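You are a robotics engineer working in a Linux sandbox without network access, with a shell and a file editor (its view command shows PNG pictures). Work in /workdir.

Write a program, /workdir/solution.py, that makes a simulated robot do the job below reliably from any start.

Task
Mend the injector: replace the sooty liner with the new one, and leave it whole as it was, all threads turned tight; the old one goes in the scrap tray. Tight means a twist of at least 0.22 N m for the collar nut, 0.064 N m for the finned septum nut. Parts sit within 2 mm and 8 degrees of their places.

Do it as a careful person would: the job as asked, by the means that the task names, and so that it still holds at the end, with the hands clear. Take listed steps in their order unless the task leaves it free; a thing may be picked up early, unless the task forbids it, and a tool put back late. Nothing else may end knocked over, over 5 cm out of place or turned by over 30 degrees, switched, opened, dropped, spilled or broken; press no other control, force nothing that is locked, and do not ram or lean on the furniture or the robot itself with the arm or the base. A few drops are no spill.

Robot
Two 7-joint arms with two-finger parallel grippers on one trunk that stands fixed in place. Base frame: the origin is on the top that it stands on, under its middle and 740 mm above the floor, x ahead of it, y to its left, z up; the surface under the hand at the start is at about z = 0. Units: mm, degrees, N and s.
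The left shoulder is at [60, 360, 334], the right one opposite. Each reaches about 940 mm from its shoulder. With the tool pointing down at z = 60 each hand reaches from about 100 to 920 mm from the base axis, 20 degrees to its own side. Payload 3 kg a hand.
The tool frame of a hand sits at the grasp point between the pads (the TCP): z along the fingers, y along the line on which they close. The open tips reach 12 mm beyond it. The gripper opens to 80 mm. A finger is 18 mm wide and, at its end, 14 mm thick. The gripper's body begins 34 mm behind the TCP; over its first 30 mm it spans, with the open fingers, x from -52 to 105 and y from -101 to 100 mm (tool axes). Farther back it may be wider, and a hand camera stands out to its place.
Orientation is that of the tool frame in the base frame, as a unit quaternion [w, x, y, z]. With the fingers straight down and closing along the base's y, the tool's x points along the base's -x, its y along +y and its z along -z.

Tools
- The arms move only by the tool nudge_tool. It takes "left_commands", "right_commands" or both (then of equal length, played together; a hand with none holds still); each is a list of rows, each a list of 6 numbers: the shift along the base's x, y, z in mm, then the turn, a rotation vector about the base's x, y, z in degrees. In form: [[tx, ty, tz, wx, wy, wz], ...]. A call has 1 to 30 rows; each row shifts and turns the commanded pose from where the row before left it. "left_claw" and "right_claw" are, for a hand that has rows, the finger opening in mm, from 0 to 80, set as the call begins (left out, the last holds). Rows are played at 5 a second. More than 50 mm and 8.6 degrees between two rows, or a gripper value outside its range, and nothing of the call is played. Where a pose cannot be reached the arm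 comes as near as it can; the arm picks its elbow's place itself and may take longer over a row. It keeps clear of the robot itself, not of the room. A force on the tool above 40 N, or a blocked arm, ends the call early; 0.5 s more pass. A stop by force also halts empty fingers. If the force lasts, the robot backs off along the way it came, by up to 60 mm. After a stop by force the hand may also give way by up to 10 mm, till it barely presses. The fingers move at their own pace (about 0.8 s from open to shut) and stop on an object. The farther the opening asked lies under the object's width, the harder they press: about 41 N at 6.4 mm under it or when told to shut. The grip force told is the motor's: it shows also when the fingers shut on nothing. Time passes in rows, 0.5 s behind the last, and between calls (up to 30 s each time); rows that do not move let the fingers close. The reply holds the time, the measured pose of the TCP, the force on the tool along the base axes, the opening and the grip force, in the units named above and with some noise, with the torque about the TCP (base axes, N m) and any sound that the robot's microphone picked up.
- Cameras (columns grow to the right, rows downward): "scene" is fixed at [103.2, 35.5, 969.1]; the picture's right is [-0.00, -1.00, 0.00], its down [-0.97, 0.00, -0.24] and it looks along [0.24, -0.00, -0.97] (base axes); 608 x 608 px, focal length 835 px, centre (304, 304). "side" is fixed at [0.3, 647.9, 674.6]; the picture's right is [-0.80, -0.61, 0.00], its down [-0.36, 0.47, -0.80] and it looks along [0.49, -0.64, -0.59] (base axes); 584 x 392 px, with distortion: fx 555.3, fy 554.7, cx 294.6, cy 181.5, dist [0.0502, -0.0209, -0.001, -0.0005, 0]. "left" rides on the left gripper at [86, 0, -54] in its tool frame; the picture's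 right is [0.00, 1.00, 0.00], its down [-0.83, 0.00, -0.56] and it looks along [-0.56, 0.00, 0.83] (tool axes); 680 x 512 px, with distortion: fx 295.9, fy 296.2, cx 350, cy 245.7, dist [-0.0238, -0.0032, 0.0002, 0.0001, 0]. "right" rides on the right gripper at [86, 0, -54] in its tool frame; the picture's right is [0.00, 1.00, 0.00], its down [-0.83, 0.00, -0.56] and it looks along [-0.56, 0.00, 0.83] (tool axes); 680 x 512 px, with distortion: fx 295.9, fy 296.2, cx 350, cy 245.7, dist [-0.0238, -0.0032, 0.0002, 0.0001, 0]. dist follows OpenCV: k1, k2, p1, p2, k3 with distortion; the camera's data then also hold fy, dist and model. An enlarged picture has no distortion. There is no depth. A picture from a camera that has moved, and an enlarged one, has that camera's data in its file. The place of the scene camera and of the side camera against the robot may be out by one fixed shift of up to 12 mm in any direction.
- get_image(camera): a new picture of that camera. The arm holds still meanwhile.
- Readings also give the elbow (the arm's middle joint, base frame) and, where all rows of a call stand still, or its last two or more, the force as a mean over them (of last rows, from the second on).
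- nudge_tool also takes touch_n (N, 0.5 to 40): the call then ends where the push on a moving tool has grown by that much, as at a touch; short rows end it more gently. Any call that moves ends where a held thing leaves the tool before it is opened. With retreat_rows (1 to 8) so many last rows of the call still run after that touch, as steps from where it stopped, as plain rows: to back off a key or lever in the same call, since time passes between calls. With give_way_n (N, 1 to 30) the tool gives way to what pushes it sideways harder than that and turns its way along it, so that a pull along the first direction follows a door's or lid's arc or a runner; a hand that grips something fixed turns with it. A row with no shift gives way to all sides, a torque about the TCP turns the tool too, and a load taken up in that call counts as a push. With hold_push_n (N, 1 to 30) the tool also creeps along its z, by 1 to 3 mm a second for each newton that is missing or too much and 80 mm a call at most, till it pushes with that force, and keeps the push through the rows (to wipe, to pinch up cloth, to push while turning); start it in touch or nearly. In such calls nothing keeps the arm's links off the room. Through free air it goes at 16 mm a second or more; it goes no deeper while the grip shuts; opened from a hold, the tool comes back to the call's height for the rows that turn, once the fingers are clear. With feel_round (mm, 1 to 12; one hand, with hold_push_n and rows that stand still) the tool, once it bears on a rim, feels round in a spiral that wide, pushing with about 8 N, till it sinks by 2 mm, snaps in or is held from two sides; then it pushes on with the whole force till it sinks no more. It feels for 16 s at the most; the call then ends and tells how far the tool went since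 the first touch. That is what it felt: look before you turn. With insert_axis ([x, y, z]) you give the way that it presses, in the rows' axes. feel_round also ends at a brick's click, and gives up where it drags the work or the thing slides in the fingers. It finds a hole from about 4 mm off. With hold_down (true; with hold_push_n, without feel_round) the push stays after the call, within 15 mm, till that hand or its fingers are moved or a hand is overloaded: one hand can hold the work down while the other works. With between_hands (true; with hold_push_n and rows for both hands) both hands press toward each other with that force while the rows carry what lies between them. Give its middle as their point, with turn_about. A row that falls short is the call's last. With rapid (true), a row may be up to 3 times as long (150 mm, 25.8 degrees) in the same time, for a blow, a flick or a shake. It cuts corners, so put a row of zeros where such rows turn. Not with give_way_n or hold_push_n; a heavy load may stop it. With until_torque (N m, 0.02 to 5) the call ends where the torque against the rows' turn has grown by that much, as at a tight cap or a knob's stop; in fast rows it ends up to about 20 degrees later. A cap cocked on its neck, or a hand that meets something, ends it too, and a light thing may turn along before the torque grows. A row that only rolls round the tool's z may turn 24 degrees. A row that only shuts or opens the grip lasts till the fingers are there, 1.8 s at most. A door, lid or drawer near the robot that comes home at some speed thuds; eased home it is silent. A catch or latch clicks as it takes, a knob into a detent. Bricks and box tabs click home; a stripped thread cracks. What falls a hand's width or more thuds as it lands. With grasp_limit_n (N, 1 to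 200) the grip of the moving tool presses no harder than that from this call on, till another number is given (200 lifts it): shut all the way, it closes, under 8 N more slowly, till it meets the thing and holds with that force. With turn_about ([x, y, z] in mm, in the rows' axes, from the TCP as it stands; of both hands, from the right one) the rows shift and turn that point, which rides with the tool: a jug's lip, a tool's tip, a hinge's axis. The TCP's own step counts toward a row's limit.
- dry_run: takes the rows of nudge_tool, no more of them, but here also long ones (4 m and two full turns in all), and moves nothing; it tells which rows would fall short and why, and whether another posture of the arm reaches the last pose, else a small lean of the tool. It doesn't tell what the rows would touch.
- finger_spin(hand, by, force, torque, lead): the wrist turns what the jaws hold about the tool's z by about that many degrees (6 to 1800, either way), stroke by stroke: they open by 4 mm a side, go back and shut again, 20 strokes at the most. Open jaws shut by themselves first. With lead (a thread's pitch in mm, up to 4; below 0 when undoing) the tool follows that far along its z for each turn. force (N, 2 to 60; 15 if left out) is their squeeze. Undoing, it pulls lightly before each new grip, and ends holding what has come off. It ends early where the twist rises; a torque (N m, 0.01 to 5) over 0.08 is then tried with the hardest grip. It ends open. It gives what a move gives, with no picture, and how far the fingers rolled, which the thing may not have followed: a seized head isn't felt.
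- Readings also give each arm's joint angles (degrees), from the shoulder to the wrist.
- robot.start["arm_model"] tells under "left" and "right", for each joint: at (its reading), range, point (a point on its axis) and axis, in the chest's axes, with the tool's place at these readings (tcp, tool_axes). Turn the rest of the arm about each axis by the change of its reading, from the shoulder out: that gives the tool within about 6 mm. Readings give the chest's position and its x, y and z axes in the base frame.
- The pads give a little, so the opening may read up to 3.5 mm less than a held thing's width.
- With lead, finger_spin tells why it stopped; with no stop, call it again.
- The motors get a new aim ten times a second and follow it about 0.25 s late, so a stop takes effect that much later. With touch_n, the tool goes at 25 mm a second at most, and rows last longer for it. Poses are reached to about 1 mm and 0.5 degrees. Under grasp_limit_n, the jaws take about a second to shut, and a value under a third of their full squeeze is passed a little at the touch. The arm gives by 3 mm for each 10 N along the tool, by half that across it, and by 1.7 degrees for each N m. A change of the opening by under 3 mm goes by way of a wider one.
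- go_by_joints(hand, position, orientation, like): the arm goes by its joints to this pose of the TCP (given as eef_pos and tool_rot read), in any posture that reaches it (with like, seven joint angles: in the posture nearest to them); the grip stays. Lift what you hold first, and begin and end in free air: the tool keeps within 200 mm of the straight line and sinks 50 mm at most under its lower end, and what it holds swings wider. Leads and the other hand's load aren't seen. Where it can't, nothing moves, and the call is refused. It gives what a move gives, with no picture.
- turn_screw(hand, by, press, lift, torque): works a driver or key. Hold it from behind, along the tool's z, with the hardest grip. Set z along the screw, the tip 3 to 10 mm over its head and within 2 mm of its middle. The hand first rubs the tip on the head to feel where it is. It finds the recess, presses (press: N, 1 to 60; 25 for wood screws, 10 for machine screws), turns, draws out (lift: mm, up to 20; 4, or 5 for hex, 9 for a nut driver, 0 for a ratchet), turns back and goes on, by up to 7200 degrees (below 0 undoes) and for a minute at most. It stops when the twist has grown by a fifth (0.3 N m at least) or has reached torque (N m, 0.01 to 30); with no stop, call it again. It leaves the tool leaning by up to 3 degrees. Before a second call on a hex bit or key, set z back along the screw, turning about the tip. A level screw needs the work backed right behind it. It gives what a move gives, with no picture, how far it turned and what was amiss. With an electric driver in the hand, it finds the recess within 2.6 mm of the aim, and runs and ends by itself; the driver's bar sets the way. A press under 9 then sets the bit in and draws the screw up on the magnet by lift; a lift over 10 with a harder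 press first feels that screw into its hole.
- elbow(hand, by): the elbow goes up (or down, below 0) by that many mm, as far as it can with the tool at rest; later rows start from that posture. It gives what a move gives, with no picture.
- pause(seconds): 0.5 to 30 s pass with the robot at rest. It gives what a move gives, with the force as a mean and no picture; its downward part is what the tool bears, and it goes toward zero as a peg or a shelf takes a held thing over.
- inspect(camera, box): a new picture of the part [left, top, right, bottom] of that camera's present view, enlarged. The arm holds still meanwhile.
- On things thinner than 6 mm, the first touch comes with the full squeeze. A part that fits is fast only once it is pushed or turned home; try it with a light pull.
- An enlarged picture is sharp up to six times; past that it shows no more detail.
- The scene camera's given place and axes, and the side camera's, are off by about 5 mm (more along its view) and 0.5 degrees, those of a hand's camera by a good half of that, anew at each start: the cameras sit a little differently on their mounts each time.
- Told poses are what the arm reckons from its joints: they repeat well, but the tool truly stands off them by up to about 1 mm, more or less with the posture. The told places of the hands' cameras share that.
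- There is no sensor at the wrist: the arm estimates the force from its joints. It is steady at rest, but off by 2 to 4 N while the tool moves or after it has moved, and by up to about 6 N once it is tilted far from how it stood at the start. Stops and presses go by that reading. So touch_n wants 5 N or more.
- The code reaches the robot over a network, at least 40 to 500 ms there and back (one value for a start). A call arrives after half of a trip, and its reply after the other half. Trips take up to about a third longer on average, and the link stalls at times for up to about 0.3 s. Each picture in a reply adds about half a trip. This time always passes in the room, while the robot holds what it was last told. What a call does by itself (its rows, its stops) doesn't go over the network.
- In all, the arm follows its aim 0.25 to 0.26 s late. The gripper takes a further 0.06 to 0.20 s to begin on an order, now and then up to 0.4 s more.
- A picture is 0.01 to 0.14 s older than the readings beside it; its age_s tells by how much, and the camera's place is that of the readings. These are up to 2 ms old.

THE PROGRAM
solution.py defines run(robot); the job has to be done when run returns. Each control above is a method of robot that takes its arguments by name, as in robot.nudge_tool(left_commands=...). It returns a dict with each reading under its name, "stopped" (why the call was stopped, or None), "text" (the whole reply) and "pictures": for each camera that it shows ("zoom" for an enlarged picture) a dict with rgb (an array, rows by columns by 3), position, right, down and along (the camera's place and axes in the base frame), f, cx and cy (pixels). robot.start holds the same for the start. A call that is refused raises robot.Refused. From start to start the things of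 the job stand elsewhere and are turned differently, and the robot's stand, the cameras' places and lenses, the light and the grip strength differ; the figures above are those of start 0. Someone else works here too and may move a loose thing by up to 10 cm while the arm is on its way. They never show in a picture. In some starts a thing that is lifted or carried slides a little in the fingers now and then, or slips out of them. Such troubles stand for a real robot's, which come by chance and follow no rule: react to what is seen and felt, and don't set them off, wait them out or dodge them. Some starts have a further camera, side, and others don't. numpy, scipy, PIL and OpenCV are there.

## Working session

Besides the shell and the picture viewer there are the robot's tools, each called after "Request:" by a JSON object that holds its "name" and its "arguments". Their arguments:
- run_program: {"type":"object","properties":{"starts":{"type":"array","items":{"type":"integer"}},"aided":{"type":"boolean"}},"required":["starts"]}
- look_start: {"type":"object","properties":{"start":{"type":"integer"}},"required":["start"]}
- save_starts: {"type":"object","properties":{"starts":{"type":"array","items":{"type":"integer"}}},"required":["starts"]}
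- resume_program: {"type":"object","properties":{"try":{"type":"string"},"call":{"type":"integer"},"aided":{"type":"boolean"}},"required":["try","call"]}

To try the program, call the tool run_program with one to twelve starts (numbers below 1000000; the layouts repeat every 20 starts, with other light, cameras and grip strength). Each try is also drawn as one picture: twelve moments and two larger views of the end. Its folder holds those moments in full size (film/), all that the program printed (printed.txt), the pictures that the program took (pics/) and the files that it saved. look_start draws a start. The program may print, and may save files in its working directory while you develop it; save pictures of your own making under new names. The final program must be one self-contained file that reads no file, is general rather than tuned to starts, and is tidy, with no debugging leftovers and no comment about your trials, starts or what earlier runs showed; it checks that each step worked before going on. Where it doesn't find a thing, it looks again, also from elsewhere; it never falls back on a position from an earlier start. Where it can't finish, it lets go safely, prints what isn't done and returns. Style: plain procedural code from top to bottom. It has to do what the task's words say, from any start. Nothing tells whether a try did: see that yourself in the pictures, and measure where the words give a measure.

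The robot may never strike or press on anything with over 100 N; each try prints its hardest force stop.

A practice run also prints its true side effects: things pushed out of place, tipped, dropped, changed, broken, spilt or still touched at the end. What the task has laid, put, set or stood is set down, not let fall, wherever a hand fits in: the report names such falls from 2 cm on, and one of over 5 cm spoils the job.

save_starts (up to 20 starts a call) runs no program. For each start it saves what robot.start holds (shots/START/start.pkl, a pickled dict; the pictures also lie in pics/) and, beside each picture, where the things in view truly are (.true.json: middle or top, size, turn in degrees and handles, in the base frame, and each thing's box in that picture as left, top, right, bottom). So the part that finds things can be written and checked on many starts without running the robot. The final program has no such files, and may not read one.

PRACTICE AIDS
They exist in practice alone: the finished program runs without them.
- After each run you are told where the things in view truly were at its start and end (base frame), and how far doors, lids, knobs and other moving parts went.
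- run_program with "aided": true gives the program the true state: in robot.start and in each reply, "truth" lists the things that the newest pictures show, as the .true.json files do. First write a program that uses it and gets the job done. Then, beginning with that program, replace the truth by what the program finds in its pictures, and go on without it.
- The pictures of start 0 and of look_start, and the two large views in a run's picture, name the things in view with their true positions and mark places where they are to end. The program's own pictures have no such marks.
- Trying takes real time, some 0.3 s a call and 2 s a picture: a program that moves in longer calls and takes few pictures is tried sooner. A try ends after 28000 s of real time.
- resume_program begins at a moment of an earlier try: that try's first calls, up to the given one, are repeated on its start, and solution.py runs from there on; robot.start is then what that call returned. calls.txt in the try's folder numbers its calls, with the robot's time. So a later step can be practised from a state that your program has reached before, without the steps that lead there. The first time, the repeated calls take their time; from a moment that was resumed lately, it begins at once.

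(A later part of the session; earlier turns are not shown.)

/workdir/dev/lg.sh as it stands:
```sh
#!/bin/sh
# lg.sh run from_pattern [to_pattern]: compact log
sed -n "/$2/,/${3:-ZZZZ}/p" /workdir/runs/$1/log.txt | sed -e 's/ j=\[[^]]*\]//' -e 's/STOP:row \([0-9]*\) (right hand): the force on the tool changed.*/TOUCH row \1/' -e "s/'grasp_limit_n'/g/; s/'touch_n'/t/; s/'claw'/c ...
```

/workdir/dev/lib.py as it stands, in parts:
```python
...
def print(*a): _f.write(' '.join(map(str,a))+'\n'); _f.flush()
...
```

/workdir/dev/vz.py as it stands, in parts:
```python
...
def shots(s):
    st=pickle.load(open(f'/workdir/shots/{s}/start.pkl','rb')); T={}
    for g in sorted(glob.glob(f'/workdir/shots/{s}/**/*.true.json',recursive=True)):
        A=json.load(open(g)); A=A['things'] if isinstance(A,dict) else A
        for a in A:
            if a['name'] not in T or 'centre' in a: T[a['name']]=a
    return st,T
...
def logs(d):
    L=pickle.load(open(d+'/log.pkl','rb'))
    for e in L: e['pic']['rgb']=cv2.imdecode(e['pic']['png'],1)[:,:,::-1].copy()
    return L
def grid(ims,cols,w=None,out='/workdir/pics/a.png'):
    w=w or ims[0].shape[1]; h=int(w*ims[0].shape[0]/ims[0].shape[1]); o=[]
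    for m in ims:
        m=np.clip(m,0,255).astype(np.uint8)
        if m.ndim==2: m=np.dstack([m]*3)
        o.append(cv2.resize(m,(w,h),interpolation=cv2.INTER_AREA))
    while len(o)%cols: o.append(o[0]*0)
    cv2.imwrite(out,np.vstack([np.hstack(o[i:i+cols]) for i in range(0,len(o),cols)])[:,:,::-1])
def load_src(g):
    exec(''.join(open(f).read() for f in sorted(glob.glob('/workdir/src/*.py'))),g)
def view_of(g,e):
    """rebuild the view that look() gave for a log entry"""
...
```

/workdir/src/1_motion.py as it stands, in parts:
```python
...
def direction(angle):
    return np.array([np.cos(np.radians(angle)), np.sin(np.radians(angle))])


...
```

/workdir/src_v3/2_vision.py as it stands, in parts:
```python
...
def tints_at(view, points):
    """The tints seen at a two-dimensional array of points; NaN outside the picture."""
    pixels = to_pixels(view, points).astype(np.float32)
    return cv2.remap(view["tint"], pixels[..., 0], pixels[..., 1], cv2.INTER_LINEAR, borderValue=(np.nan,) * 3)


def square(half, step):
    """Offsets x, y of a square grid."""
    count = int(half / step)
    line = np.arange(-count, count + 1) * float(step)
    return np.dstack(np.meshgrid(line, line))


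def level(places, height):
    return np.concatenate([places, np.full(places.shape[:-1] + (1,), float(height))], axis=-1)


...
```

```bash
cd /workdir; cat > dev/ov.sh <<'EOF'
#!/bin/sh
# ov.sh run from: overview (no moves unless odd)
sed -n "/${2:-> take_guard_off}/,\$p" /workdir/runs/$1/log.txt | sed -e 's/ j=\[[^]]*\]//' -e 's/, /,/g' | grep -E '^ *[<>!]|STOP|reach,|heard|short' | grep -v 'as much as was asked' | awk '/ dry /{n++; if(n%10!=1) next} {print}' | cut -c1-${W:-170} | head -${N:-100}
EOF
chmod +x dev/ov.sh; for s in 509 517; do echo == $s; N=30 dev/ov.sh 029_start$s; done; echo == 501; N=150 dev/ov.sh 029_start501
```

```text
== 509
> take_guard_off
 < find_plate view injector [321.0,95.0] 150 = ([320.0,95.0],68.00)
 < find_opening view nut [320.0,95.0] 131 15 = [320.04,94.66]
 > choose_spot guard
 < choose_spot = ([430.0,200.0],31.55)
 < guard_shows view [320.04,94.66] = False
 > fetch guard 207
  > find_parked guard
   < find_opening view guard [395.5,167.0] 74 130 = None
   < find_opening view guard [395.5,167.0] 74 130 = [354.04,135.98]
   < find_opening view guard [354.04,135.98] 74 15 = [370.09,143.83]
  < find_parked = [370.09,143.83]
  > choose_approach [370.09,143.83] 64 164.90 59.90 arr
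  ! choose_approach RuntimeError("the hand can't get at a part")
 ! fetch RuntimeError("the hand can't get at a part")
! take_guard_off RuntimeError("the hand can't get at a part")
> let_go
== 517
> take_guard_off
 < find_plate view injector [330.0,76.0] 150 = ([330.0,76.0],48.00)
 < find_opening view nut [330.0,76.0] 131 15 = [330.78,75.71]
 > choose_spot guard
 < choose_spot = ([410.0,230.0],9.32)
 < guard_shows view [330.78,75.71] = False
 > fetch guard 207
  > find_parked guard
   < find_opening view guard [395.5,201.1] 74 130 = [382.59,175.47]
   < find_opening view guard [382.59,175.47] 74 15 = [382.51,175.6]
  < find_parked = [382.51,175.6]
  > choose_approach [382.51,175.6] 64 164.80 58.41 arr
  ! choose_approach RuntimeError("the hand can't get at a part")
 ! fetch RuntimeError("the hand can't get at a part")
! take_guard_off RuntimeError("the hand can't get at a part")
> let_go
== 501
> take_guard_off
 < find_plate view injector [240.0,43.0] 150 = ([239.0,45.0],110.00)
 < find_opening view nut [239.0,45.0] 131 15 = [240.03,43.25]
 > choose_spot guard
 < choose_spot = ([370.0,30.0],126.52)
 < guard_shows view [240.03,43.25] = False
 > fetch guard 207
  > find_parked guard
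   < find_opening view guard [381.1,60.8] 74 130 = None
   < find_opening view guard [381.1,60.8] 74 130 = None
   < find_opening view guard [381.1,60.8] 74 130 = None
  > recover_guard
   < find_plate view guard [300.0,0.0] 600 = None
   < find_plate view guard [300.0,0.0] 600 = ([343.0,66.0],9.00)
   > stand_guard_up [343.0,66.0]
    < find_opening view guard [343.0,66.0] 74 90 = None
    < find_plate view guard [343.0,66.0] 100 = ([330.0,63.0],-1.00)
    > examine_guard [330.0,63.0]
     < find_plate view guard [330.0,63.0] 30 = ([320.0,60.0],3.00)
     < find_plate view guard [330.0,63.0] 30 = ([331.0,63.0],-1.00)
     < find_plate view guard [330.0,63.0] 30 = ([335.0,58.0],6.00)
    < examine_guard = [318.75,58.11,27.92,5.42]
    > right_guard [318.75,58.11,27.92,5.42]
     > plan_standing [318.75,58.11,27.92,5.42] (([370.0,30.0],0),([370.0,30.0],30),([370.0,30.0],60),([370.0,30.0],90)) arr 3
     < plan_standing = (([341.64,60.28],31.92,5.42,40),50,([359.61,106.0],65,150,-35),74)
     > take [341.64,60.28] 31.92 5.42 50 25
     < take = True
     > set_down [359.61,106.0] 65 150 50 74
     < set_down = True
    < right_guard = [360.6,106.2]
    < find_opening view guard [360.6,106.2] 74 90 = None
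    < find_plate view guard [360.6,106.2] 100 = None
   < stand_guard_up = absent
   < find_plate view guard [300.0,0.0] 600 = ([398.0,51.0],96.00)
   > stand_guard_up [398.0,51.0]
    < find_opening view guard [398.0,51.0] 74 90 = None
    < find_plate view guard [398.0,51.0] 100 = None
   < stand_guard_up = absent
   < find_plate view guard [300.0,0.0] 600 = None
   < find_plate view guard [300.0,0.0] 600 = None
  < recover_guard = False
 < fetch = False
 < find_plate view injector [239.0,45.0] 150 = ([240.0,45.0],111.00)
 < find_opening view nut [240.0,45.0] 131 15 = [240.19,43.07]
 > choose_spot guard
 < choose_spot = ([370.0,30.0],126.52)
 < guard_shows view [240.19,43.07] = False
 > fetch guard 207
  > find_parked guard
   < find_opening view guard [329.6,130.5] 74 130 = None
   < find_opening view guard [329.6,130.5] 74 130 = None
   < find_opening view guard [329.6,130.5] 74 130 = None
  > recover_guard
   < find_plate view guard [300.0,0.0] 600 = None
   < find_plate view guard [300.0,0.0] 600 = None
   < find_plate view guard [300.0,0.0] 600 = ([397.0,52.0],102.00)
   > stand_guard_up [397.0,52.0]
    < find_opening view guard [397.0,52.0] 74 90 = [381.0,88.04]
   < stand_guard_up = stands
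  < recover_guard = True
  > find_parked guard
   < find_opening view guard [381.0,88.04] 74 130 = None
   < find_opening view guard [381.0,88.04] 74 130 = None
   < find_opening view guard [381.0,88.04] 74 130 = None
 < fetch = False
 < find_plate view injector [240.0,45.0] 150 = ([240.0,45.0],111.00)
 < find_opening view nut [240.0,45.0] 131 15 = [240.13,43.52]
 > choose_spot guard
 < choose_spot = ([370.0,30.0],126.52)
 < guard_shows view [240.13,43.52] = False
 > fetch guard 207
  > find_parked guard
   < find_opening view guard [392.2,104.0] 74 130 = None
   < find_opening view guard [392.2,104.0] 74 130 = None
   < find_opening view guard [392.2,104.0] 74 130 = None
  > recover_guard
   < find_plate view guard [300.0,0.0] 600 = None
   < find_plate view guard [300.0,0.0] 600 = None
   < find_plate view guard [300.0,0.0] 600 = None
   < find_plate view guard [300.0,0.0] 600 = None
   < find_plate view guard [300.0,0.0] 600 = None
  < recover_guard = False
 < fetch = False
 < find_plate view injector [240.0,45.0] 150 = ([240.0,45.0],111.00)
 < find_opening view nut [240.0,45.0] 131 15 = [240.02,43.6]
 > choose_spot guard
 < choose_spot = ([370.0,30.0],126.52)
 < guard_shows view [240.02,43.6] = False
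 > fetch guard 207
  > find_parked guard
   < find_opening view guard [330.3,131.1] 74 130 = None
   < find_opening view guard [330.3,131.1] 74 130 = None
   < find_opening view guard [330.3,131.1] 74 130 = None
  > recover_guard
   < find_plate view guard [300.0,0.0] 600 = None
   < find_plate view guard [300.0,0.0] 600 = None
   < find_plate view guard [300.0,0.0] 600 = ([398.0,52.0],96.00)
   > stand_guard_up [398.0,52.0]
    < find_opening view guard [398.0,52.0] 74 90 = None
    < find_plate view guard [398.0,52.0] 100 = None
   < stand_guard_up = absent
   < find_plate view guard [300.0,0.0] 600 = None
   < find_plate view guard [300.0,0.0] 600 = None
  < recover_guard = False
 < fetch = False
! take_guard_off RuntimeError("the guard doesn't come off")
> let_go
```

```bash
cd /workdir; cat dev/pic.py dev/vz.py; for s in 501 509 517; do echo == $s; grep -E 'pic[0-9]' runs/029_start$s/log.txt | sed -n '10,32p' | awk '{printf "%s:%s ",$2,$3}'; echo; done;  W=140 dev/lg.sh 029_start501 '> stand_guard_up' '= absent' | head -60
```

```text
import sys; sys.path.insert(0,'/workdir/dev')
from vz import *
# pic.py cols width run:idx,idx ...
ims=[]
for a in sys.argv[3:]:
    d,ix=a.split(':'); L=logs('/workdir/runs/'+d)
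    for i in ix.split(','):
        m=L[int(i)]['pic']['rgb'].copy(); m=cv2.resize(m,(680,512)); cv2.putText(m,d+':'+i,(5,20),0,.7,(255,255,0),2); ims.append(m)
grid(ims,int(sys.argv[1]),int(sys.argv[2]))
import pickle,json,glob,numpy as np,cv2
def shots(s):
    st=pickle.load(open(f'/workdir/shots/{s}/start.pkl','rb')); T={}
    for g in sorted(glob.glob(f'/workdir/shots/{s}/**/*.true.json',recursive=True)):
        A=json.load(open(g)); A=A['things'] if isinstance(A,dict) else A
        for a in A:
            if a['name'] not in T or 'centre' in a: T[a['name']]=a
    return st,T
def xy(T,n): t=T[n]; return np.array(t.get('centre',t.get('top')),float)[:2]
def logs(d):
    L=pickle.load(open(d+'/log.pkl','rb'))
    for e in L: e['pic']['rgb']=cv2.imdecode(e['pic']['png'],1)[:,:,::-1].copy()
    return L
def grid(ims,cols,w=None,out='/workdir/pics/a.png'):
    w=w or ims[0].shape[1]; h=int(w*ims[0].shape[0]/ims[0].shape[1]); o=[]
    for m in ims:
        m=np.clip(m,0,255).astype(np.uint8)
        if m.ndim==2: m=np.dstack([m]*3)
        o.append(cv2.resize(m,(w,h),interpolation=cv2.INTER_AREA))
    while len(o)%cols: o.append(o[0]*0)
    cv2.imwrite(out,np.vstack([np.hstack(o[i:i+cols]) for i in range(0,len(o),cols)])[:,:,::-1])
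def load_src(g):
    exec(''.join(open(f).read() for f in sorted(glob.glob('/workdir/src/*.py'))),g)
def view_of(g,e):
    """rebuild the view that look() gave for a log entry"""
    st=g['state']; st['hand']=e['hand']; st['reading']=e['reading']
    v=g['make_view'](e['pic']); cam=e['camera']
    v['tint']-=e['mats'][cam] if cam in e['mats'] else g['mat_tint'](v)
    if cam in e['err']:
        sh,tu=e['err'][cam]; A=g['attitude']()
        v['position']+=A.apply(sh); v['axes']=g['Rotation'].from_rotvec(A.apply(tu),degrees=True).apply(v['axes'])
    return v
== 501
pic9:right pic10:right pic11:right pic12:right pic13:right pic14:right pic15:right pic16:right pic17:scene pic18:scene pic19:right pic20:right pic21:right pic22:right pic23:right pic24:side pic25:right pic26:right pic27:right pic28:right pic29:right pic30:right pic31:right 
== 509
pic9:right pic10:right pic11:right pic12:right pic13:right pic14:right pic15:right pic16:right 
== 517
pic9:right pic10:right pic11:right pic12:right pic13:right pic14:right pic15:right 
   > stand_guard_up [343.0,66.0]
    #57 dry every row is in reach
    #58 t=76.6 [-86.1,496.5,0.0,67.2]{c: 80} -> p=[343.6,66.3,419.9] y=56.6 F=[-0.2,-1.8,-0.4] Tz=0.01 o=79.6 g=0.0  
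    #59 t=78.6 [-0.6,-0.3,-204.9,-0.2]{c: 80} -> p=[343.4,66.7,214.9] y=56.5 F=[0.3,-0.2,0.7] Tz=-0.02 o=79.6 g=0.0  
    #60 pic19 right [0,0,680,512]
    < find_opening view guard [343.0,66.0] 74 90 = None
    < find_plate view guard [343.0,66.0] 100 = ([330.0,63.0],-1.00)
    > examine_guard [330.0,63.0]
     #61 t=81.0 [0.0,0.0,0.0,111.0] -> p=[343.4,66.6,215.1] y=167.4 F=[-1.7,-0.8,0.9] Tz=0.05 o=79.6 g=0.1  
     #62 pic20 right [244,95,472,267]
     < find_plate view guard [330.0,63.0] 30 = ([320.0,60.0],3.00)
     #63 t=83.9 [0.0,0.0,0.0,-109.9] -> p=[343.6,66.3,215.8] y=56.7 F=[-2.4,-0.2,0.6] Tz=0.22 o=79.6 g=0.1  
     #64 pic21 right [243,65,482,246]
     < find_plate view guard [330.0,63.0] 30 = ([331.0,63.0],-1.00)
     #65 t=86.2 [0.0,0.0,0.0,-69.3] -> p=[343.7,66.2,215.4] y=-12.3 F=[-1.3,-0.6,-0.2] Tz=0.09 o=79.6 g=0.0  
     #66 pic22 right [222,62,464,244]
     < find_plate view guard [330.0,63.0] 30 = ([335.0,58.0],6.00)
     #67 t=88.7 [0.0,0.0,0.0,69.7] -> p=[343.6,66.2,216.0] y=58.0 F=[-0.6,-0.1,0.9] Tz=0.1 o=79.6 g=0.0  
    < examine_guard = [318.75,58.11,27.92,5.42]
    > right_guard [318.75,58.11,27.92,5.42]
     > plan_standing [318.75,58.11,27.92,5.42] (([370.0,30.0],0),([370.0,30.0],30),([370.0,30.0],60),([370.0,30.0],90)) arr 3
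      #68 dry every row is in reach
      #69 dry every row is in reach
     < plan_standing = (([341.64,60.28],31.92,5.42,40),50,([359.61,106.0],65,150,-35),74)
     #70 t=91.7 [-2.0,-5.9,-1.0,-52.6] -> p=[341.4,60.8,215.2] y=5.0 F=[-1.2,0.0,0.9] Tz=0.01 o=79.6 g=0.0  
     > take [341.64,60.28] 31.92 5.42 50 25
      #71 t=93.8 [0.2,-0.5,0.0,0.4]{c: 70} -> p=[341.4,60.3,215.2] y=5.7 F=[-1.1,-0.4,1.5] Tz=-0.12 o=70.2 g=0.0  
      #72 t=100.5 [0.2,-0.0,-147.7,-0.3]{t: 6} -> p=[341.5,60.2,67.8] y=5.2 F=[-2.1,0.5,1.9] Tz=-0.09 o=70.2 g=0.1  
      #73 t=102.5 [0.0,-0.0,-29.5,-0.1]{t: 6} -> p=[341.6,60.2,38.7] y=5.2 F=[-0.2,-0.8,0.8] Tz=-0.08 o=70.2 g=0.1  
      #74 t=103.5 [0.0,0.1,-4.8,0.2]{t: 6} -> p=[341.6,60.2,34.4] y=5.2 F=[0.1,-0.4,0.6] Tz=-0.2 o=70.2 g=0.0  
      #75 t=104.5 [0.0,0.1,-2.5,0.2]{t: 6} -> p=[341.9,60.0,31.8] y=5.4 F=[-0.3,0.2,0.5] Tz=0.08 o=70.2 g=0.1  
      #76 t=106.2 [0.0,0.0,0.0,0.0]{g: 25,c: 0} -> p=[341.6,60.1,31.7] y=5.4 F=[0.2,0.0,0.5] Tz=0.05 o=50.4 g=22.3  
     < take = True
     #77 t=109.6 [0.0,0.0,183.3,0.0] -> p=[341.3,60.8,215.1] y=5.4 F=[-1.3,0.6,-1.1] Tz=-0.18 o=50.4 g=22.0  
     #78 t=114.2 [18.3,45.2,-0.1,137.1] -> p=[360.2,106.2,214.8] y=149.7 F=[-0.6,-0.4,0.1] Tz=0.08 o=50.0 g=21.2  
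     > set_down [359.61,106.0] 65 150 50 74
      #79 t=116.1 [-0.6,-0.2,0.0,0.2] -> p=[360.0,106.2,214.6] y=150.5 F=[-0.1,-0.5,-1.5] Tz=-0.14 o=50.0 g=21.5  
      #80 t=118.1 [-0.4,-0.2,-114.6,-0.5] -> p=[358.9,106.3,99.6] y=149.8 F=[-0.8,-0.7,0.4] Tz=0.03 o=50.0 g=21.2  
      #81 t=120.8 [0.7,-0.3,-40.6,0.3]{t: 6} -> p=[360.6,106.0,63.7] y=150.1 F=[1.1,-2.2,1.6] Tz=-0.16 o=50.0 g=21.5 TOUCH row 9
      #82 t=122.2 [0.0,0.0,0.0,0.0]{c: 75} -> p=[360.5,106.0,63.9] y=150.2 F=[0.5,-1.5,1.5] Tz=-0.04 o=75.1 g=0.1  
      #83 t=123.4 [0.0,0.0,29.1,0.0] -> p=[360.3,105.4,92.7] y=150.2 F=[0.5,0.3,0.8] Tz=-0.15 o=75.1 g=0.0  
      #84 t=127.1 [0.0,0.0,0.0,0.0]{g: 10,c: 40} -> p=[360.3,105.5,92.4] y=150.2 F=[0.5,-0.7,0.4] Tz=-0.15 o=41.9 g=0.0  
     < set_down = True
     #85 t=129.5 [0.0,0.0,122.6,0.0] -> p=[359.7,105.6,215.0] y=150.0 F=[-0.8,0.1,-2.2] Tz=-0.15 o=45.2 g=0.1  
     #86 t=131.4 [0.0,0.0,0.0,0.0]{c: 80} -> p=[360.6,106.2,215.3] y=149.7 F=[-0.8,-0.1,0.2] Tz=0.03 o=79.9 g=0.0  
    < right_guard = [360.6,106.2]
    #87 dry every row is in reach
    #88 t=134.8 [0.0,0.0,-0.3,-92.5]{c: 80} -> p=[360.2,105.8,215.0] y=57.2 F=[0.2,0.1,1.8] Tz=0.04 o=79.9 g=0.0  
    #89 pic23 right [0,0,680,512]
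    < find_opening view guard [360.6,106.2] 74 90 = None
    < find_plate view guard [360.6,106.2] 100 = None
   < stand_guard_up = absent
   > stand_guard_up [398.0,51.0]
    #91 dry every row is in reach
    #92 t=137.5 [37.8,-54.8,0.0,-6.7]{c: 80} -> p=[398.0,51.4,215.2] y=50.9 F=[-2.5,0.0,-0.6] Tz=-0.02 o=79.9 g=0.1  
    #93 pic25 right [0,0,680,512]
    < find_opening view guard [398.0,51.0] 74 90 = None
    < find_plate view guard [398.0,51.0] 100 = None
   < stand_guard_up = absent
   > stand_guard_up [397.0,52.0]
```

```bash
cd /workdir; python3 dev/pic.py 4 420 029_start501:14,19,20,21,23,24,25,31 029_start509:13,14,15,16
```

```text
(no output)
```

View /workdir/pics/a.png

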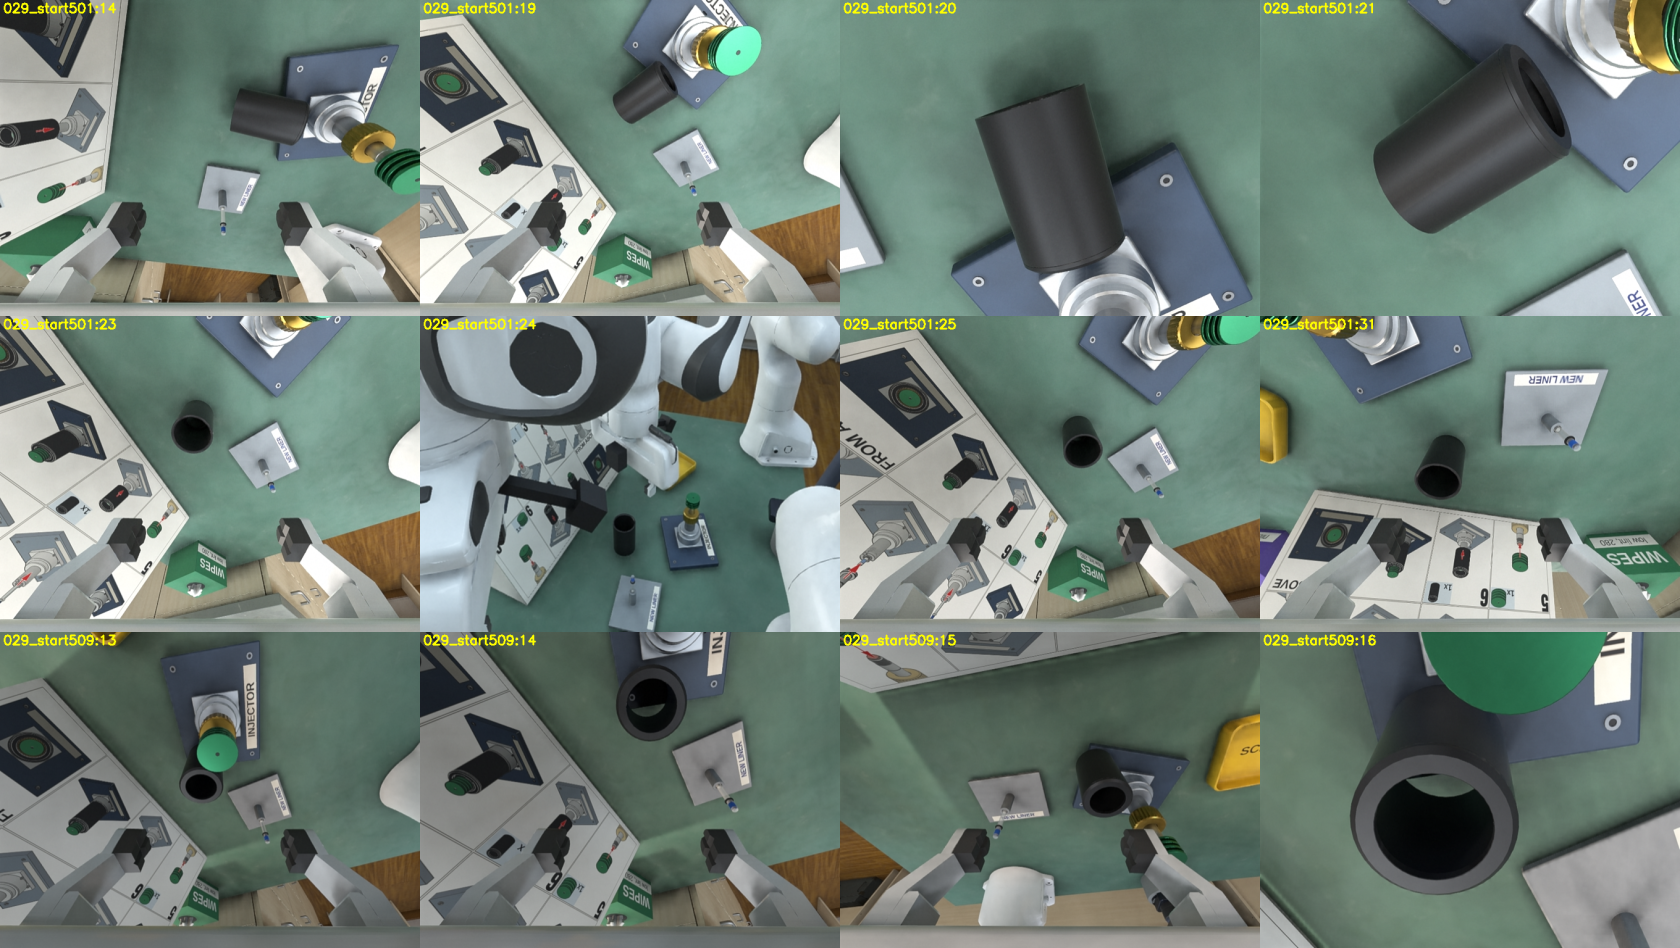

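```bash
cd /workdir; N=70 dev/ov.sh 029_start513 | grep -v find_plate; echo; grep -c 'right_guard \[' runs/029_start513/log.txt; grep -E '< plan_|< examine|< take|< set_down' runs/029_start513/log.txt | cut -c1-150 | head -40; echo; W=200 dev/lg.sh 029_start511 '> x6\|> take_guard_off' | grep -B12 -A6 'STOP' | head -60
```

```text
> take_guard_off
 < find_opening view nut [206.0,-21.0] 131 15 = [205.99,-21.52]
 > choose_spot guard
 < choose_spot = ([340.0,-100.0],-7.12)
 < guard_shows view [205.99,-21.52] = False
 > fetch guard 207
  > find_parked guard
   < find_opening view guard [310.1,-110.9] 74 130 = None
   < find_opening view guard [310.1,-110.9] 74 130 = None
   < find_opening view guard [310.1,-110.9] 74 130 = None
  > recover_guard
   > stand_guard_up [384.0,-170.0]
    < find_opening view guard [384.0,-170.0] 74 90 = None
    > examine_guard [379.0,-157.0]
    < examine_guard = [377.45,-160.84,26.28,283.96]
    > right_guard [377.45,-160.84,26.28,283.96]
     > plan_standing [377.45,-160.84,26.28,283.96] (([340.0,-100.0],0),([340.0,-100.0],30),([340.0,-100.0],60),([340.0,-100.0],90)) arr 3
     > plan_laying [377.45,-160.84,26.28,283.96] (([340.0,-100.0],0),([340.0,-100.0],30),([340.0,-100.0],60),([340.0,-100.0],90)) arr 8
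     > plan_standing [377.45,-160.84,26.28,283.96] (([340.0,-100.0],0),([340.0,-100.0],30),([340.0,-100.0],60),([340.0,-100.0],90)) arr -12
     > plan_laying [377.45,-160.84,26.28,283.96] (([340.0,-100.0],0),([340.0,-100.0],30),([340.0,-100.0],60),([340.0,-100.0],90)) arr -7
     < plan_laying = (([377.45,-160.84],48.28,373.96,-15),74,([380.0,260.0],47.00,300.00,-15),50)
     > take [377.45,-160.84] 48.28 373.96 74 25
     < take = True
     > set_down [380.0,260.0] 47.00 300.00 74 50
     < set_down = True
    < right_guard = [379.0,260.1]
    < find_opening view guard [379.0,260.1] 74 90 = None
    > examine_guard [387.0,251.1]
    < examine_guard = [384.65,249.85,26.71,209.72]
    > right_guard [384.65,249.85,26.71,209.72]
     > plan_standing [384.65,249.85,26.71,209.72] (([340.0,-100.0],0),([340.0,-100.0],30),([340.0,-100.0],60),([340.0,-100.0],90)) arr 3
     > plan_laying [384.65,249.85,26.71,209.72] (([340.0,-100.0],0),([340.0,-100.0],30),([340.0,-100.0],60),([340.0,-100.0],90)) arr 8
     > plan_standing [384.65,249.85,26.71,209.72] (([340.0,-100.0],0),([340.0,-100.0],30),([340.0,-100.0],60),([340.0,-100.0],90)) arr -12
     > plan_laying [384.65,249.85,26.71,209.72] (([340.0,-100.0],0),([340.0,-100.0],30),([340.0,-100.0],60),([340.0,-100.0],90)) arr -7
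     < plan_laying = (([384.65,249.85],48.71,299.72,0),74,([300.0,-110.0],47.00,90.00,0),50)
     > take [384.65,249.85] 48.71 299.72 74 25
     < take = True
     > set_down [300.0,-110.0] 47.00 90.00 74 50
     < set_down = True
    < right_guard = [300.2,-109.8]
    < find_opening view guard [300.2,-109.8] 74 90 = None
    > examine_guard [301.2,-95.8]
    < examine_guard = [299.24,-97.23,25.82,0.15]
    > right_guard [299.24,-97.23,25.82,0.15]
     > plan_standing [299.24,-97.23,25.82,0.15] (([340.0,-100.0],0),([340.0,-100.0],30),([340.0,-100.0],60),([340.0,-100.0],90)) arr 3
     > plan_laying [299.24,-97.23,25.82,0.15] (([340.0,-100.0],0),([340.0,-100.0],30),([340.0,-100.0],60),([340.0,-100.0],90)) arr 8
     < plan_laying = (([299.24,-97.23],29.82,180.15,0),50,([300.0,-110.0],29.00,450.00,0),50)
     > take [299.24,-97.23] 29.82 180.15 50 25
     < take = True
     > set_down [300.0,-110.0] 29.00 450.00 50 50
     < set_down = True
    < right_guard = [299.4,-109.9]
    < find_opening view guard [299.4,-109.9] 74 90 = None
    > examine_guard [300.4,-107.9]

52
< take = True
    < examine_guard = [377.45, -160.84, 26.28, 283.96]
     < plan_laying = (([377.45, -160.84],48.28,373.96,-15),74,([380.0, 260.0],47.00,300.00,-15),50)
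     < take = True
     < set_down = True
    < examine_guard = [384.65, 249.85, 26.71, 209.72]
     < plan_laying = (([384.65, 249.85],48.71,299.72,0),74,([300.0, -110.0],47.00,90.00,0),50)
     < take = True
     < set_down = True
    < examine_guard = [299.24, -97.23, 25.82, 0.15]
     < plan_laying = (([299.24, -97.23],29.82,180.15,0),50,([300.0, -110.0],29.00,450.00,0),50)
     < take = True
     < set_down = True
    < examine_guard = [299.12, -110.8, 26.13, 269.94]
     < plan_laying = (([299.12, -110.8],30.13,449.94,0),50,([300.0, -110.0],29.00,450.00,0),50)
     < take = True
     < set_down = True
    < examine_guard = [299.02, -109.74, 26.45, 269.92]
     < plan_laying = (([299.02, -109.74],30.45,449.92,0),50,([300.0, -110.0],29.00,450.00,0),50)
     < take = True
     < set_down = True
    < examine_guard = [298.19, -109.95, 26.81, 270.44]
     < plan_laying = (([298.19, -109.95],30.81,450.44,0),50,([300.0, -110.0],29.00,450.00,0),50)
     < take = True
     < set_down = True
    < examine_guard = [309.62, -109.15, 26.34, 269.84]
     < plan_laying = (([309.55, -134.15],30.34,449.84,0),50,([300.0, -135.0],29.00,450.00,0),50)
     < take = True
     < set_down = True
    < examine_guard = [315.58, -110.77, 26.03, 270.09]
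     < plan_laying = (([315.58, -110.77],30.03,450.09,0),50,([300.0, -110.0],29.00,450.00,0),50)
     < take = True
     < set_down = True
    < examine_guard = [286.21, -110.37, 26.55, 269.47]
     < plan_laying = (([286.21, -110.37],30.55,449.47,0),50,([300.0, -110.0],29.00,450.00,0),50)
     < take = True
     < set_down = True
    < examine_guard = [288.95, -107.89, 25.45, 270.2]
     < plan_laying = (([289.04, -132.89],29.45,450.20,0),50,([300.0, -135.0],29.00,450.00,0),50)
     < take = True

  #108 t=142.2 [0.0,0.0,-87.9,0.0]{t: 14} -> p=[197.9,-41.6,104.8] y=66.3 F=[0.8,0.6,-0.5] Tz=-0.02 o=50.6 g=22.2 TOUCH row 22
 #109 t=143.4 [0.0,0.0,0.0,0.0]{c: 80} -> p=[197.8,-41.6,104.8] y=66.3 F=[0.5,0.4,-0.3] Tz=0.01 o=79.6 g=0.0  
 #110 t=144.8 [0.0,0.0,86.2,0.0] -> p=[197.9,-41.8,190.0] y=66.3 F=[0.9,-1.4,-1.4] Tz=-0.14 o=79.6 g=0.1  
 #111 t=145.6 [13.0,30.3,1.0,0.3] -> p=[211.3,-10.5,191.1] y=66.7 F=[0.3,-0.7,0.2] Tz=-0.07 o=79.6 g=0.1  
 #112 pic25 right [0,0,680,512]
 < find_plate view injector [199.0,-39.0] 150 = ([197.0,-41.0],58.00)
 #113 pic26 right [255,125,444,267]
 < find_opening view nut [197.0,-41.0] 131 15 = [197.62,-41.4]
 #114 pic27 right [0,0,680,512]
 < guard_shows view [197.62,-41.4] = True
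 #115 t=147.4 [-13.7,-30.9,-38.1,-0.1]{c: 38} -> p=[197.2,-42.0,152.9] y=66.4 F=[1.1,0.0,0.1] Tz=-0.04 o=57.3 g=0.1  
 #116 t=149.5 [0.4,0.6,-23.9,0.2]{t: 6} -> p=[197.5,-41.4,129.8] y=66.9 F=[0.8,-1.6,-0.5] Tz=-0.03 o=38.0 g=0.0  
 #117 t=150.9 [0.0,0.0,-11.8,0.0]{t: 16} -> p=[197.4,-41.2,126.6] y=66.9 F=[1.0,-0.3,0.9] Tz=-0.02 o=38.0 g=0.1 STOP:row 4 (right hand): the force on the tool passed its limit at 40 N (the reading ['h
#118 t=152.8 [0.0,0.0,133.4,0.0] -> p=[197.3,-41.7,259.8] y=66.9 F=[1.3,-0.4,0.0] Tz=-0.01 o=38.0 g=0.1  
```

```bash
cd /workdir; cat dev/t4.py; grep '#117' runs/029_start511/log.txt | cut -c180-400; python3 - <<'EOF'
import sys; sys.path.insert(0,'dev')
from vz import *
st,T=shots(0)
for n,t in T.items(): print(n,{k:v for k,v in t.items() if k not in('name','box')})
EOF
```

```text
import sys,time; sys.path.insert(0,'/workdir/dev')
from vz import *
exec(''.join(open(f).read() for f in sorted(glob.glob('/workdir/src/*.py'))))
def in_reach(p): return True
ims=[]
def C(p): return tuple(map(int,((p-MAP_PLACES[0,0])/5)))
for s in range(20):
    st,T=shots(s); state['bare']=np.zeros((181,181),bool); v=make_view(st['pictures']['scene']); v['tint']-=mat_tint(v)
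    state.update({'hand':'right','parked':{},'plates':{n:find_plate(v,n,MAP_MIDDLE,450) for n in ('injector','stand','tray')},'stand top':86.5,'tilt':0,"bare": np.zeros(MAP_PLACES.shape[:2], bool), "white": np.zeros(MAP_PLACES.shape[:2], bool)})
    note_bench(v); state['first seen']=[p for p,_ in state['plates'].values()]
    im=np.dstack([skyline({})*.9]*3).astype(np.uint8).copy(); im[~state['bare']&~furniture()]=(0,0,160)
    out=[]; t0=time.time()
    for n in PARTS:
        sp=list(parking_spots(n,state['parked'],10))
        for p,y in sp: c=C(p); im[c[1],c[0]]=(0,255,0) if n=='guard' else (255,255,0)
        b=choose_spot(n); out.append((len(sp),b[0].tolist(),round(b[1])))
        state['parked'][n]=b; cv2.circle(im,C(b[0]),PARTS[n][0]//10,(255,0,0),-1)
    ps=laying_moves(*state["plates"]["tray"]); room=min(headroom(p,skyline(state['parked'])) for p in ps); wr=min(wrist_room(p) for p in ps); e=ps[-1][1].apply([-1,0,0]); ex=(round(wr),round(wrap(angle_of(e)-state["plates"]["tray"][1],180)),round(wrap(angle_of(e)-bearing(state["plates"]["tray"][0]))),round(np.degrees(np.arcsin(-e[2]))))
    for q in ps[-1][0]+ps[-1][1].apply(HAND_BODY): c=C(q[:2]); im[c[1],c[0]]=(255,0,255)
    print(s,out,'lay room',round(room),ex,round(time.time()-t0,1)); ims.append(cv2.resize(im[::-1,::-1].transpose(1,0,2),None,fx=2,fy=2,interpolation=cv2.INTER_NEAREST))
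grid(ims,5,362)
t hand): the force on the tool passed its limit at 40 N (the reading ['heard: snap']
injector base {'centre': [385.0, 111.0, 42.0], 'size': [140.0, 110.0, 84.0], 'yaw': -110.0, 'tilt': 0, 'foot_top_z': [0.0, 84.0]}
liner {'centre': [348.0, 290.0, 47.0], 'size': [10.0, 10.0, 78.0], 'yaw': -90.0, 'tilt': 0, 'foot_top_z': [8.0, 87.0]}
injector head {'centre': [385.0, 111.0, 102.0], 'size': [24.0, 23.0, 44.0], 'yaw': -110.0, 'tilt': 0, 'foot_top_z': [80.0, 124.0]}
collar nut {'centre': [385.0, 111.0, 83.0], 'size': [34.0, 34.0, 18.0], 'yaw': -110.0, 'tilt': 0, 'foot_top_z': [74.0, 92.0]}
finned septum nut {'centre': [385.0, 111.0, 123.0], 'size': [30.0, 30.0, 17.0], 'yaw': -110.0, 'tilt': 0, 'foot_top_z': [114.0, 131.0]}
heat guard {'centre': [385.0, 111.0, 77.0], 'size': [51.0, 50.0, 74.0], 'yaw': -110.0, 'tilt': 0, 'foot_top_z': [40.0, 114.0]}
scrap tray {'centre': [327.0, -129.0, 11.0], 'size': [130.0, 100.0, 22.0], 'yaw': -74.0, 'tilt': 0, 'foot_top_z': [0.0, 22.0]}
injector leaflet {'centre': [601.0, 98.0, 133.0], 'size': [420.0, 193.0, 265.0], 'yaw': -83.0, 'tilt': 0, 'foot_top_z': [0.0, 265.0]}
purple glove carton {'centre': [630.0, -285.0, 35.0], 'size': [130.0, 120.0, 70.0], 'yaw': -96.0, 'tilt': 0, 'foot_top_z': [0.0, 70.0]}
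green wipes box {'centre': [630.0, 485.0, 40.0], 'size': [120.0, 115.0, 80.0], 'yaw': -82.0, 'tilt': 0, 'foot_top_z': [0.0, 80.0]}
new liner stand {'centre': [340.0, 290.0, 21.0], 'size': [110.0, 90.0, 42.0], 'yaw': -90.0, 'tilt': 0, 'foot_top_z': [0.0, 42.0]}
```

```bash
cd /workdir; cat > dev/t9.py <<'EOF'
import sys; sys.path.insert(0,'/workdir/dev')
from vz import *
load_src(globals())
ims=[]
cases=[('029_start501',i,(383,92),74) for i in (23,25,28,29,30,31)]+[('029_start509',i,(366,139),88) for i in (14,15,16)]+[('029_start517',i,(382,176),74) for i in (14,15)]+[('027_start407',i,(403.6,258.8),74) for i in (13,14)]
cache={}
for d,i,c,h in cases:
    L=cache.setdefault(d,None) or logs('runs/'+d); cache[d]=L
    v=view_of(globals(),L[i]); c=np.array(c,float)
    t=tints_at(v,level(square(40,.4)+c,h))[...,2]
    sp=np.array([direction(a) for a in range(0,360,6)]); r=np.arange(10,30,1.)
    pr=np.nanmedian(tints_at(v,level(c+sp[:,None]*r[:,None],h))[...,2],axis=0)
    print(d,i,L[i]['camera'],np.round(v['position']),np.round(pr,1).tolist())
    ims.append(np.nan_to_num((t+3)*75))
grid(ims,7,220)
EOF
python3 dev/t9.py
```

```text
029_start501 23 right [311.  35. 266.] [-2.0, -2.0, -2.0, -2.0, -2.0, -1.899999976158142, -1.899999976158142, -1.7999999523162842, -1.7999999523162842, -1.7999999523162842, -1.7000000476837158, -1.5, -1.2000000476837158, -0.8999999761581421, -0.699999988079071, -0.5, -0.20000000298023224, -0.20000000298023224, -0.20000000298023224, -0.10000000149011612]
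029_start501 25 right [341. -14. 266.] [-2.200000047683716, -2.200000047683716, -2.200000047683716, -2.200000047683716, -2.200000047683716, -2.0999999046325684, -2.0999999046325684, -2.0, -2.0, -1.899999976158142, -1.7999999523162842, -1.7000000476837158, -1.2999999523162842, -1.0, -0.699999988079071, -0.5, -0.30000001192092896, -0.10000000149011612, -0.10000000149011612, -0.10000000149011612]
029_start501 28 right [212.  -4. 241.] [-2.200000047683716, -2.200000047683716, -2.200000047683716, -2.0999999046325684, -2.0999999046325684, -2.0999999046325684, -2.0, -2.0, -2.0, -1.899999976158142, -1.899999976158142, -1.5, -1.100000023841858, -0.699999988079071, -0.5, -0.4000000059604645, -0.20000000298023224, -0.10000000149011612, -0.10000000149011612, -0.0]
029_start501 29 right [212.  -4. 241.] [nan, nan, nan, nan, nan, nan, nan, nan, nan, nan, nan, nan, nan, nan, nan, nan, nan, nan, nan, nan]
029_start501 30 right [212.  -4. 241.] [-2.200000047683716, -2.200000047683716, -2.200000047683716, -2.200000047683716, -2.0999999046325684, -2.0999999046325684, -2.0999999046325684, -2.0, -2.0, -2.0, -1.899999976158142, -1.600000023841858, -1.100000023841858, -0.800000011920929, -0.6000000238418579, -0.4000000059604645, -0.20000000298023224, -0.10000000149011612, -0.10000000149011612, -0.10000000149011612]
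029_start501 31 right [264. 133. 216.] [-2.299999952316284, -2.4000000953674316, -2.299999952316284, -2.299999952316284, -2.299999952316284, -2.200000047683716, -2.299999952316284, -2.299999952316284, -2.299999952316284, -2.200000047683716, -2.0999999046325684, -2.0, -1.399999976158142, -1.0, -0.800000011920929, -0.699999988079071, -0.6000000238418579, -0.4000000059604645, -0.4000000059604645, -0.4000000059604645]
029_start509 14 right [363. 113. 217.] [-2.299999952316284, -2.299999952316284, -2.4000000953674316, -2.299999952316284, -2.299999952316284, -2.299999952316284, -2.200000047683716, -1.899999976158142, -1.2999999523162842, -0.800000011920929, -0.800000011920929, -0.800000011920929, -0.800000011920929, -0.8999999761581421, -1.0, -0.699999988079071, -0.5, -0.4000000059604645, -0.30000001192092896, -0.30000001192092896]
029_start509 15 right [485. 165. 217.] [-2.5999999046325684, -2.5999999046325684, -2.5999999046325684, -2.5, -2.5, -2.4000000953674316, -2.299999952316284, -2.0, -1.2999999523162842, -1.0, -0.8999999761581421, -0.8999999761581421, -0.8999999761581421, -0.8999999761581421, -0.8999999761581421, -0.699999988079071, -0.5, -0.5, -0.4000000059604645, -0.5]
029_start509 16 right [321.  83. 217.] [-2.4000000953674316, -2.299999952316284, -2.200000047683716, -2.200000047683716, -2.0999999046325684, -2.0, -1.899999976158142, -1.7999999523162842, -0.6000000238418579, -0.4000000059604645, -0.30000001192092896, -0.30000001192092896, -0.30000001192092896, -0.4000000059604645, -0.4000000059604645, -0.4000000059604645, -0.0, -0.0, -0.0, -0.0]
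029_start517 14 right [363. 145. 216.] [-2.0, -2.0, -2.0, -1.899999976158142, -1.899999976158142, -1.899999976158142, -1.7999999523162842, -1.600000023841858, -1.100000023841858, -0.800000011920929, -0.800000011920929, -0.800000011920929, -0.800000011920929, -0.800000011920929, -0.8999999761581421, -0.6000000238418579, -0.20000000298023224, -0.20000000298023224, -0.20000000298023224, -0.20000000298023224]
029_start517 15 right [350. 119. 216.] [-2.0999999046325684, -2.0999999046325684, -2.0, -1.899999976158142, -1.899999976158142, -1.7999999523162842, -1.7999999523162842, -1.600000023841858, -1.0, -0.6000000238418579, -0.6000000238418579, -0.6000000238418579, -0.6000000238418579, -0.6000000238418579, -0.699999988079071, -0.4000000059604645, -0.0, -0.0, -0.0, -0.0]
027_start407 13 right [358. 183. 270.] [-2.0999999046325684, -2.0999999046325684, -2.0999999046325684, -2.0999999046325684, -2.0, -2.0, -1.7999999523162842, -1.5, -1.0, -0.800000011920929, -0.699999988079071, -0.699999988079071, -0.699999988079071, -0.699999988079071, -0.800000011920929, -0.6000000238418579, -0.30000001192092896, -0.20000000298023224, -0.20000000298023224, -0.20000000298023224]
027_start407 14 right [372. 201. 221.] [-2.0999999046325684, -2.0, -2.0999999046325684, -2.0, -2.0, -1.899999976158142, -1.899999976158142, -1.600000023841858, -1.0, -0.699999988079071, -0.699999988079071, -0.699999988079071, -0.699999988079071, -0.699999988079071, -0.699999988079071, -0.5, -0.30000001192092896, -0.20000000298023224, -0.20000000298023224, -0.20000000298023224]/workdir/dev/t9.py:12: RuntimeWarning: All-NaN slice encountered
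  pr=np.nanmedian(tints_at(v,level(c+sp[:,None]*r[:,None],h))[...,2],axis=0)
```

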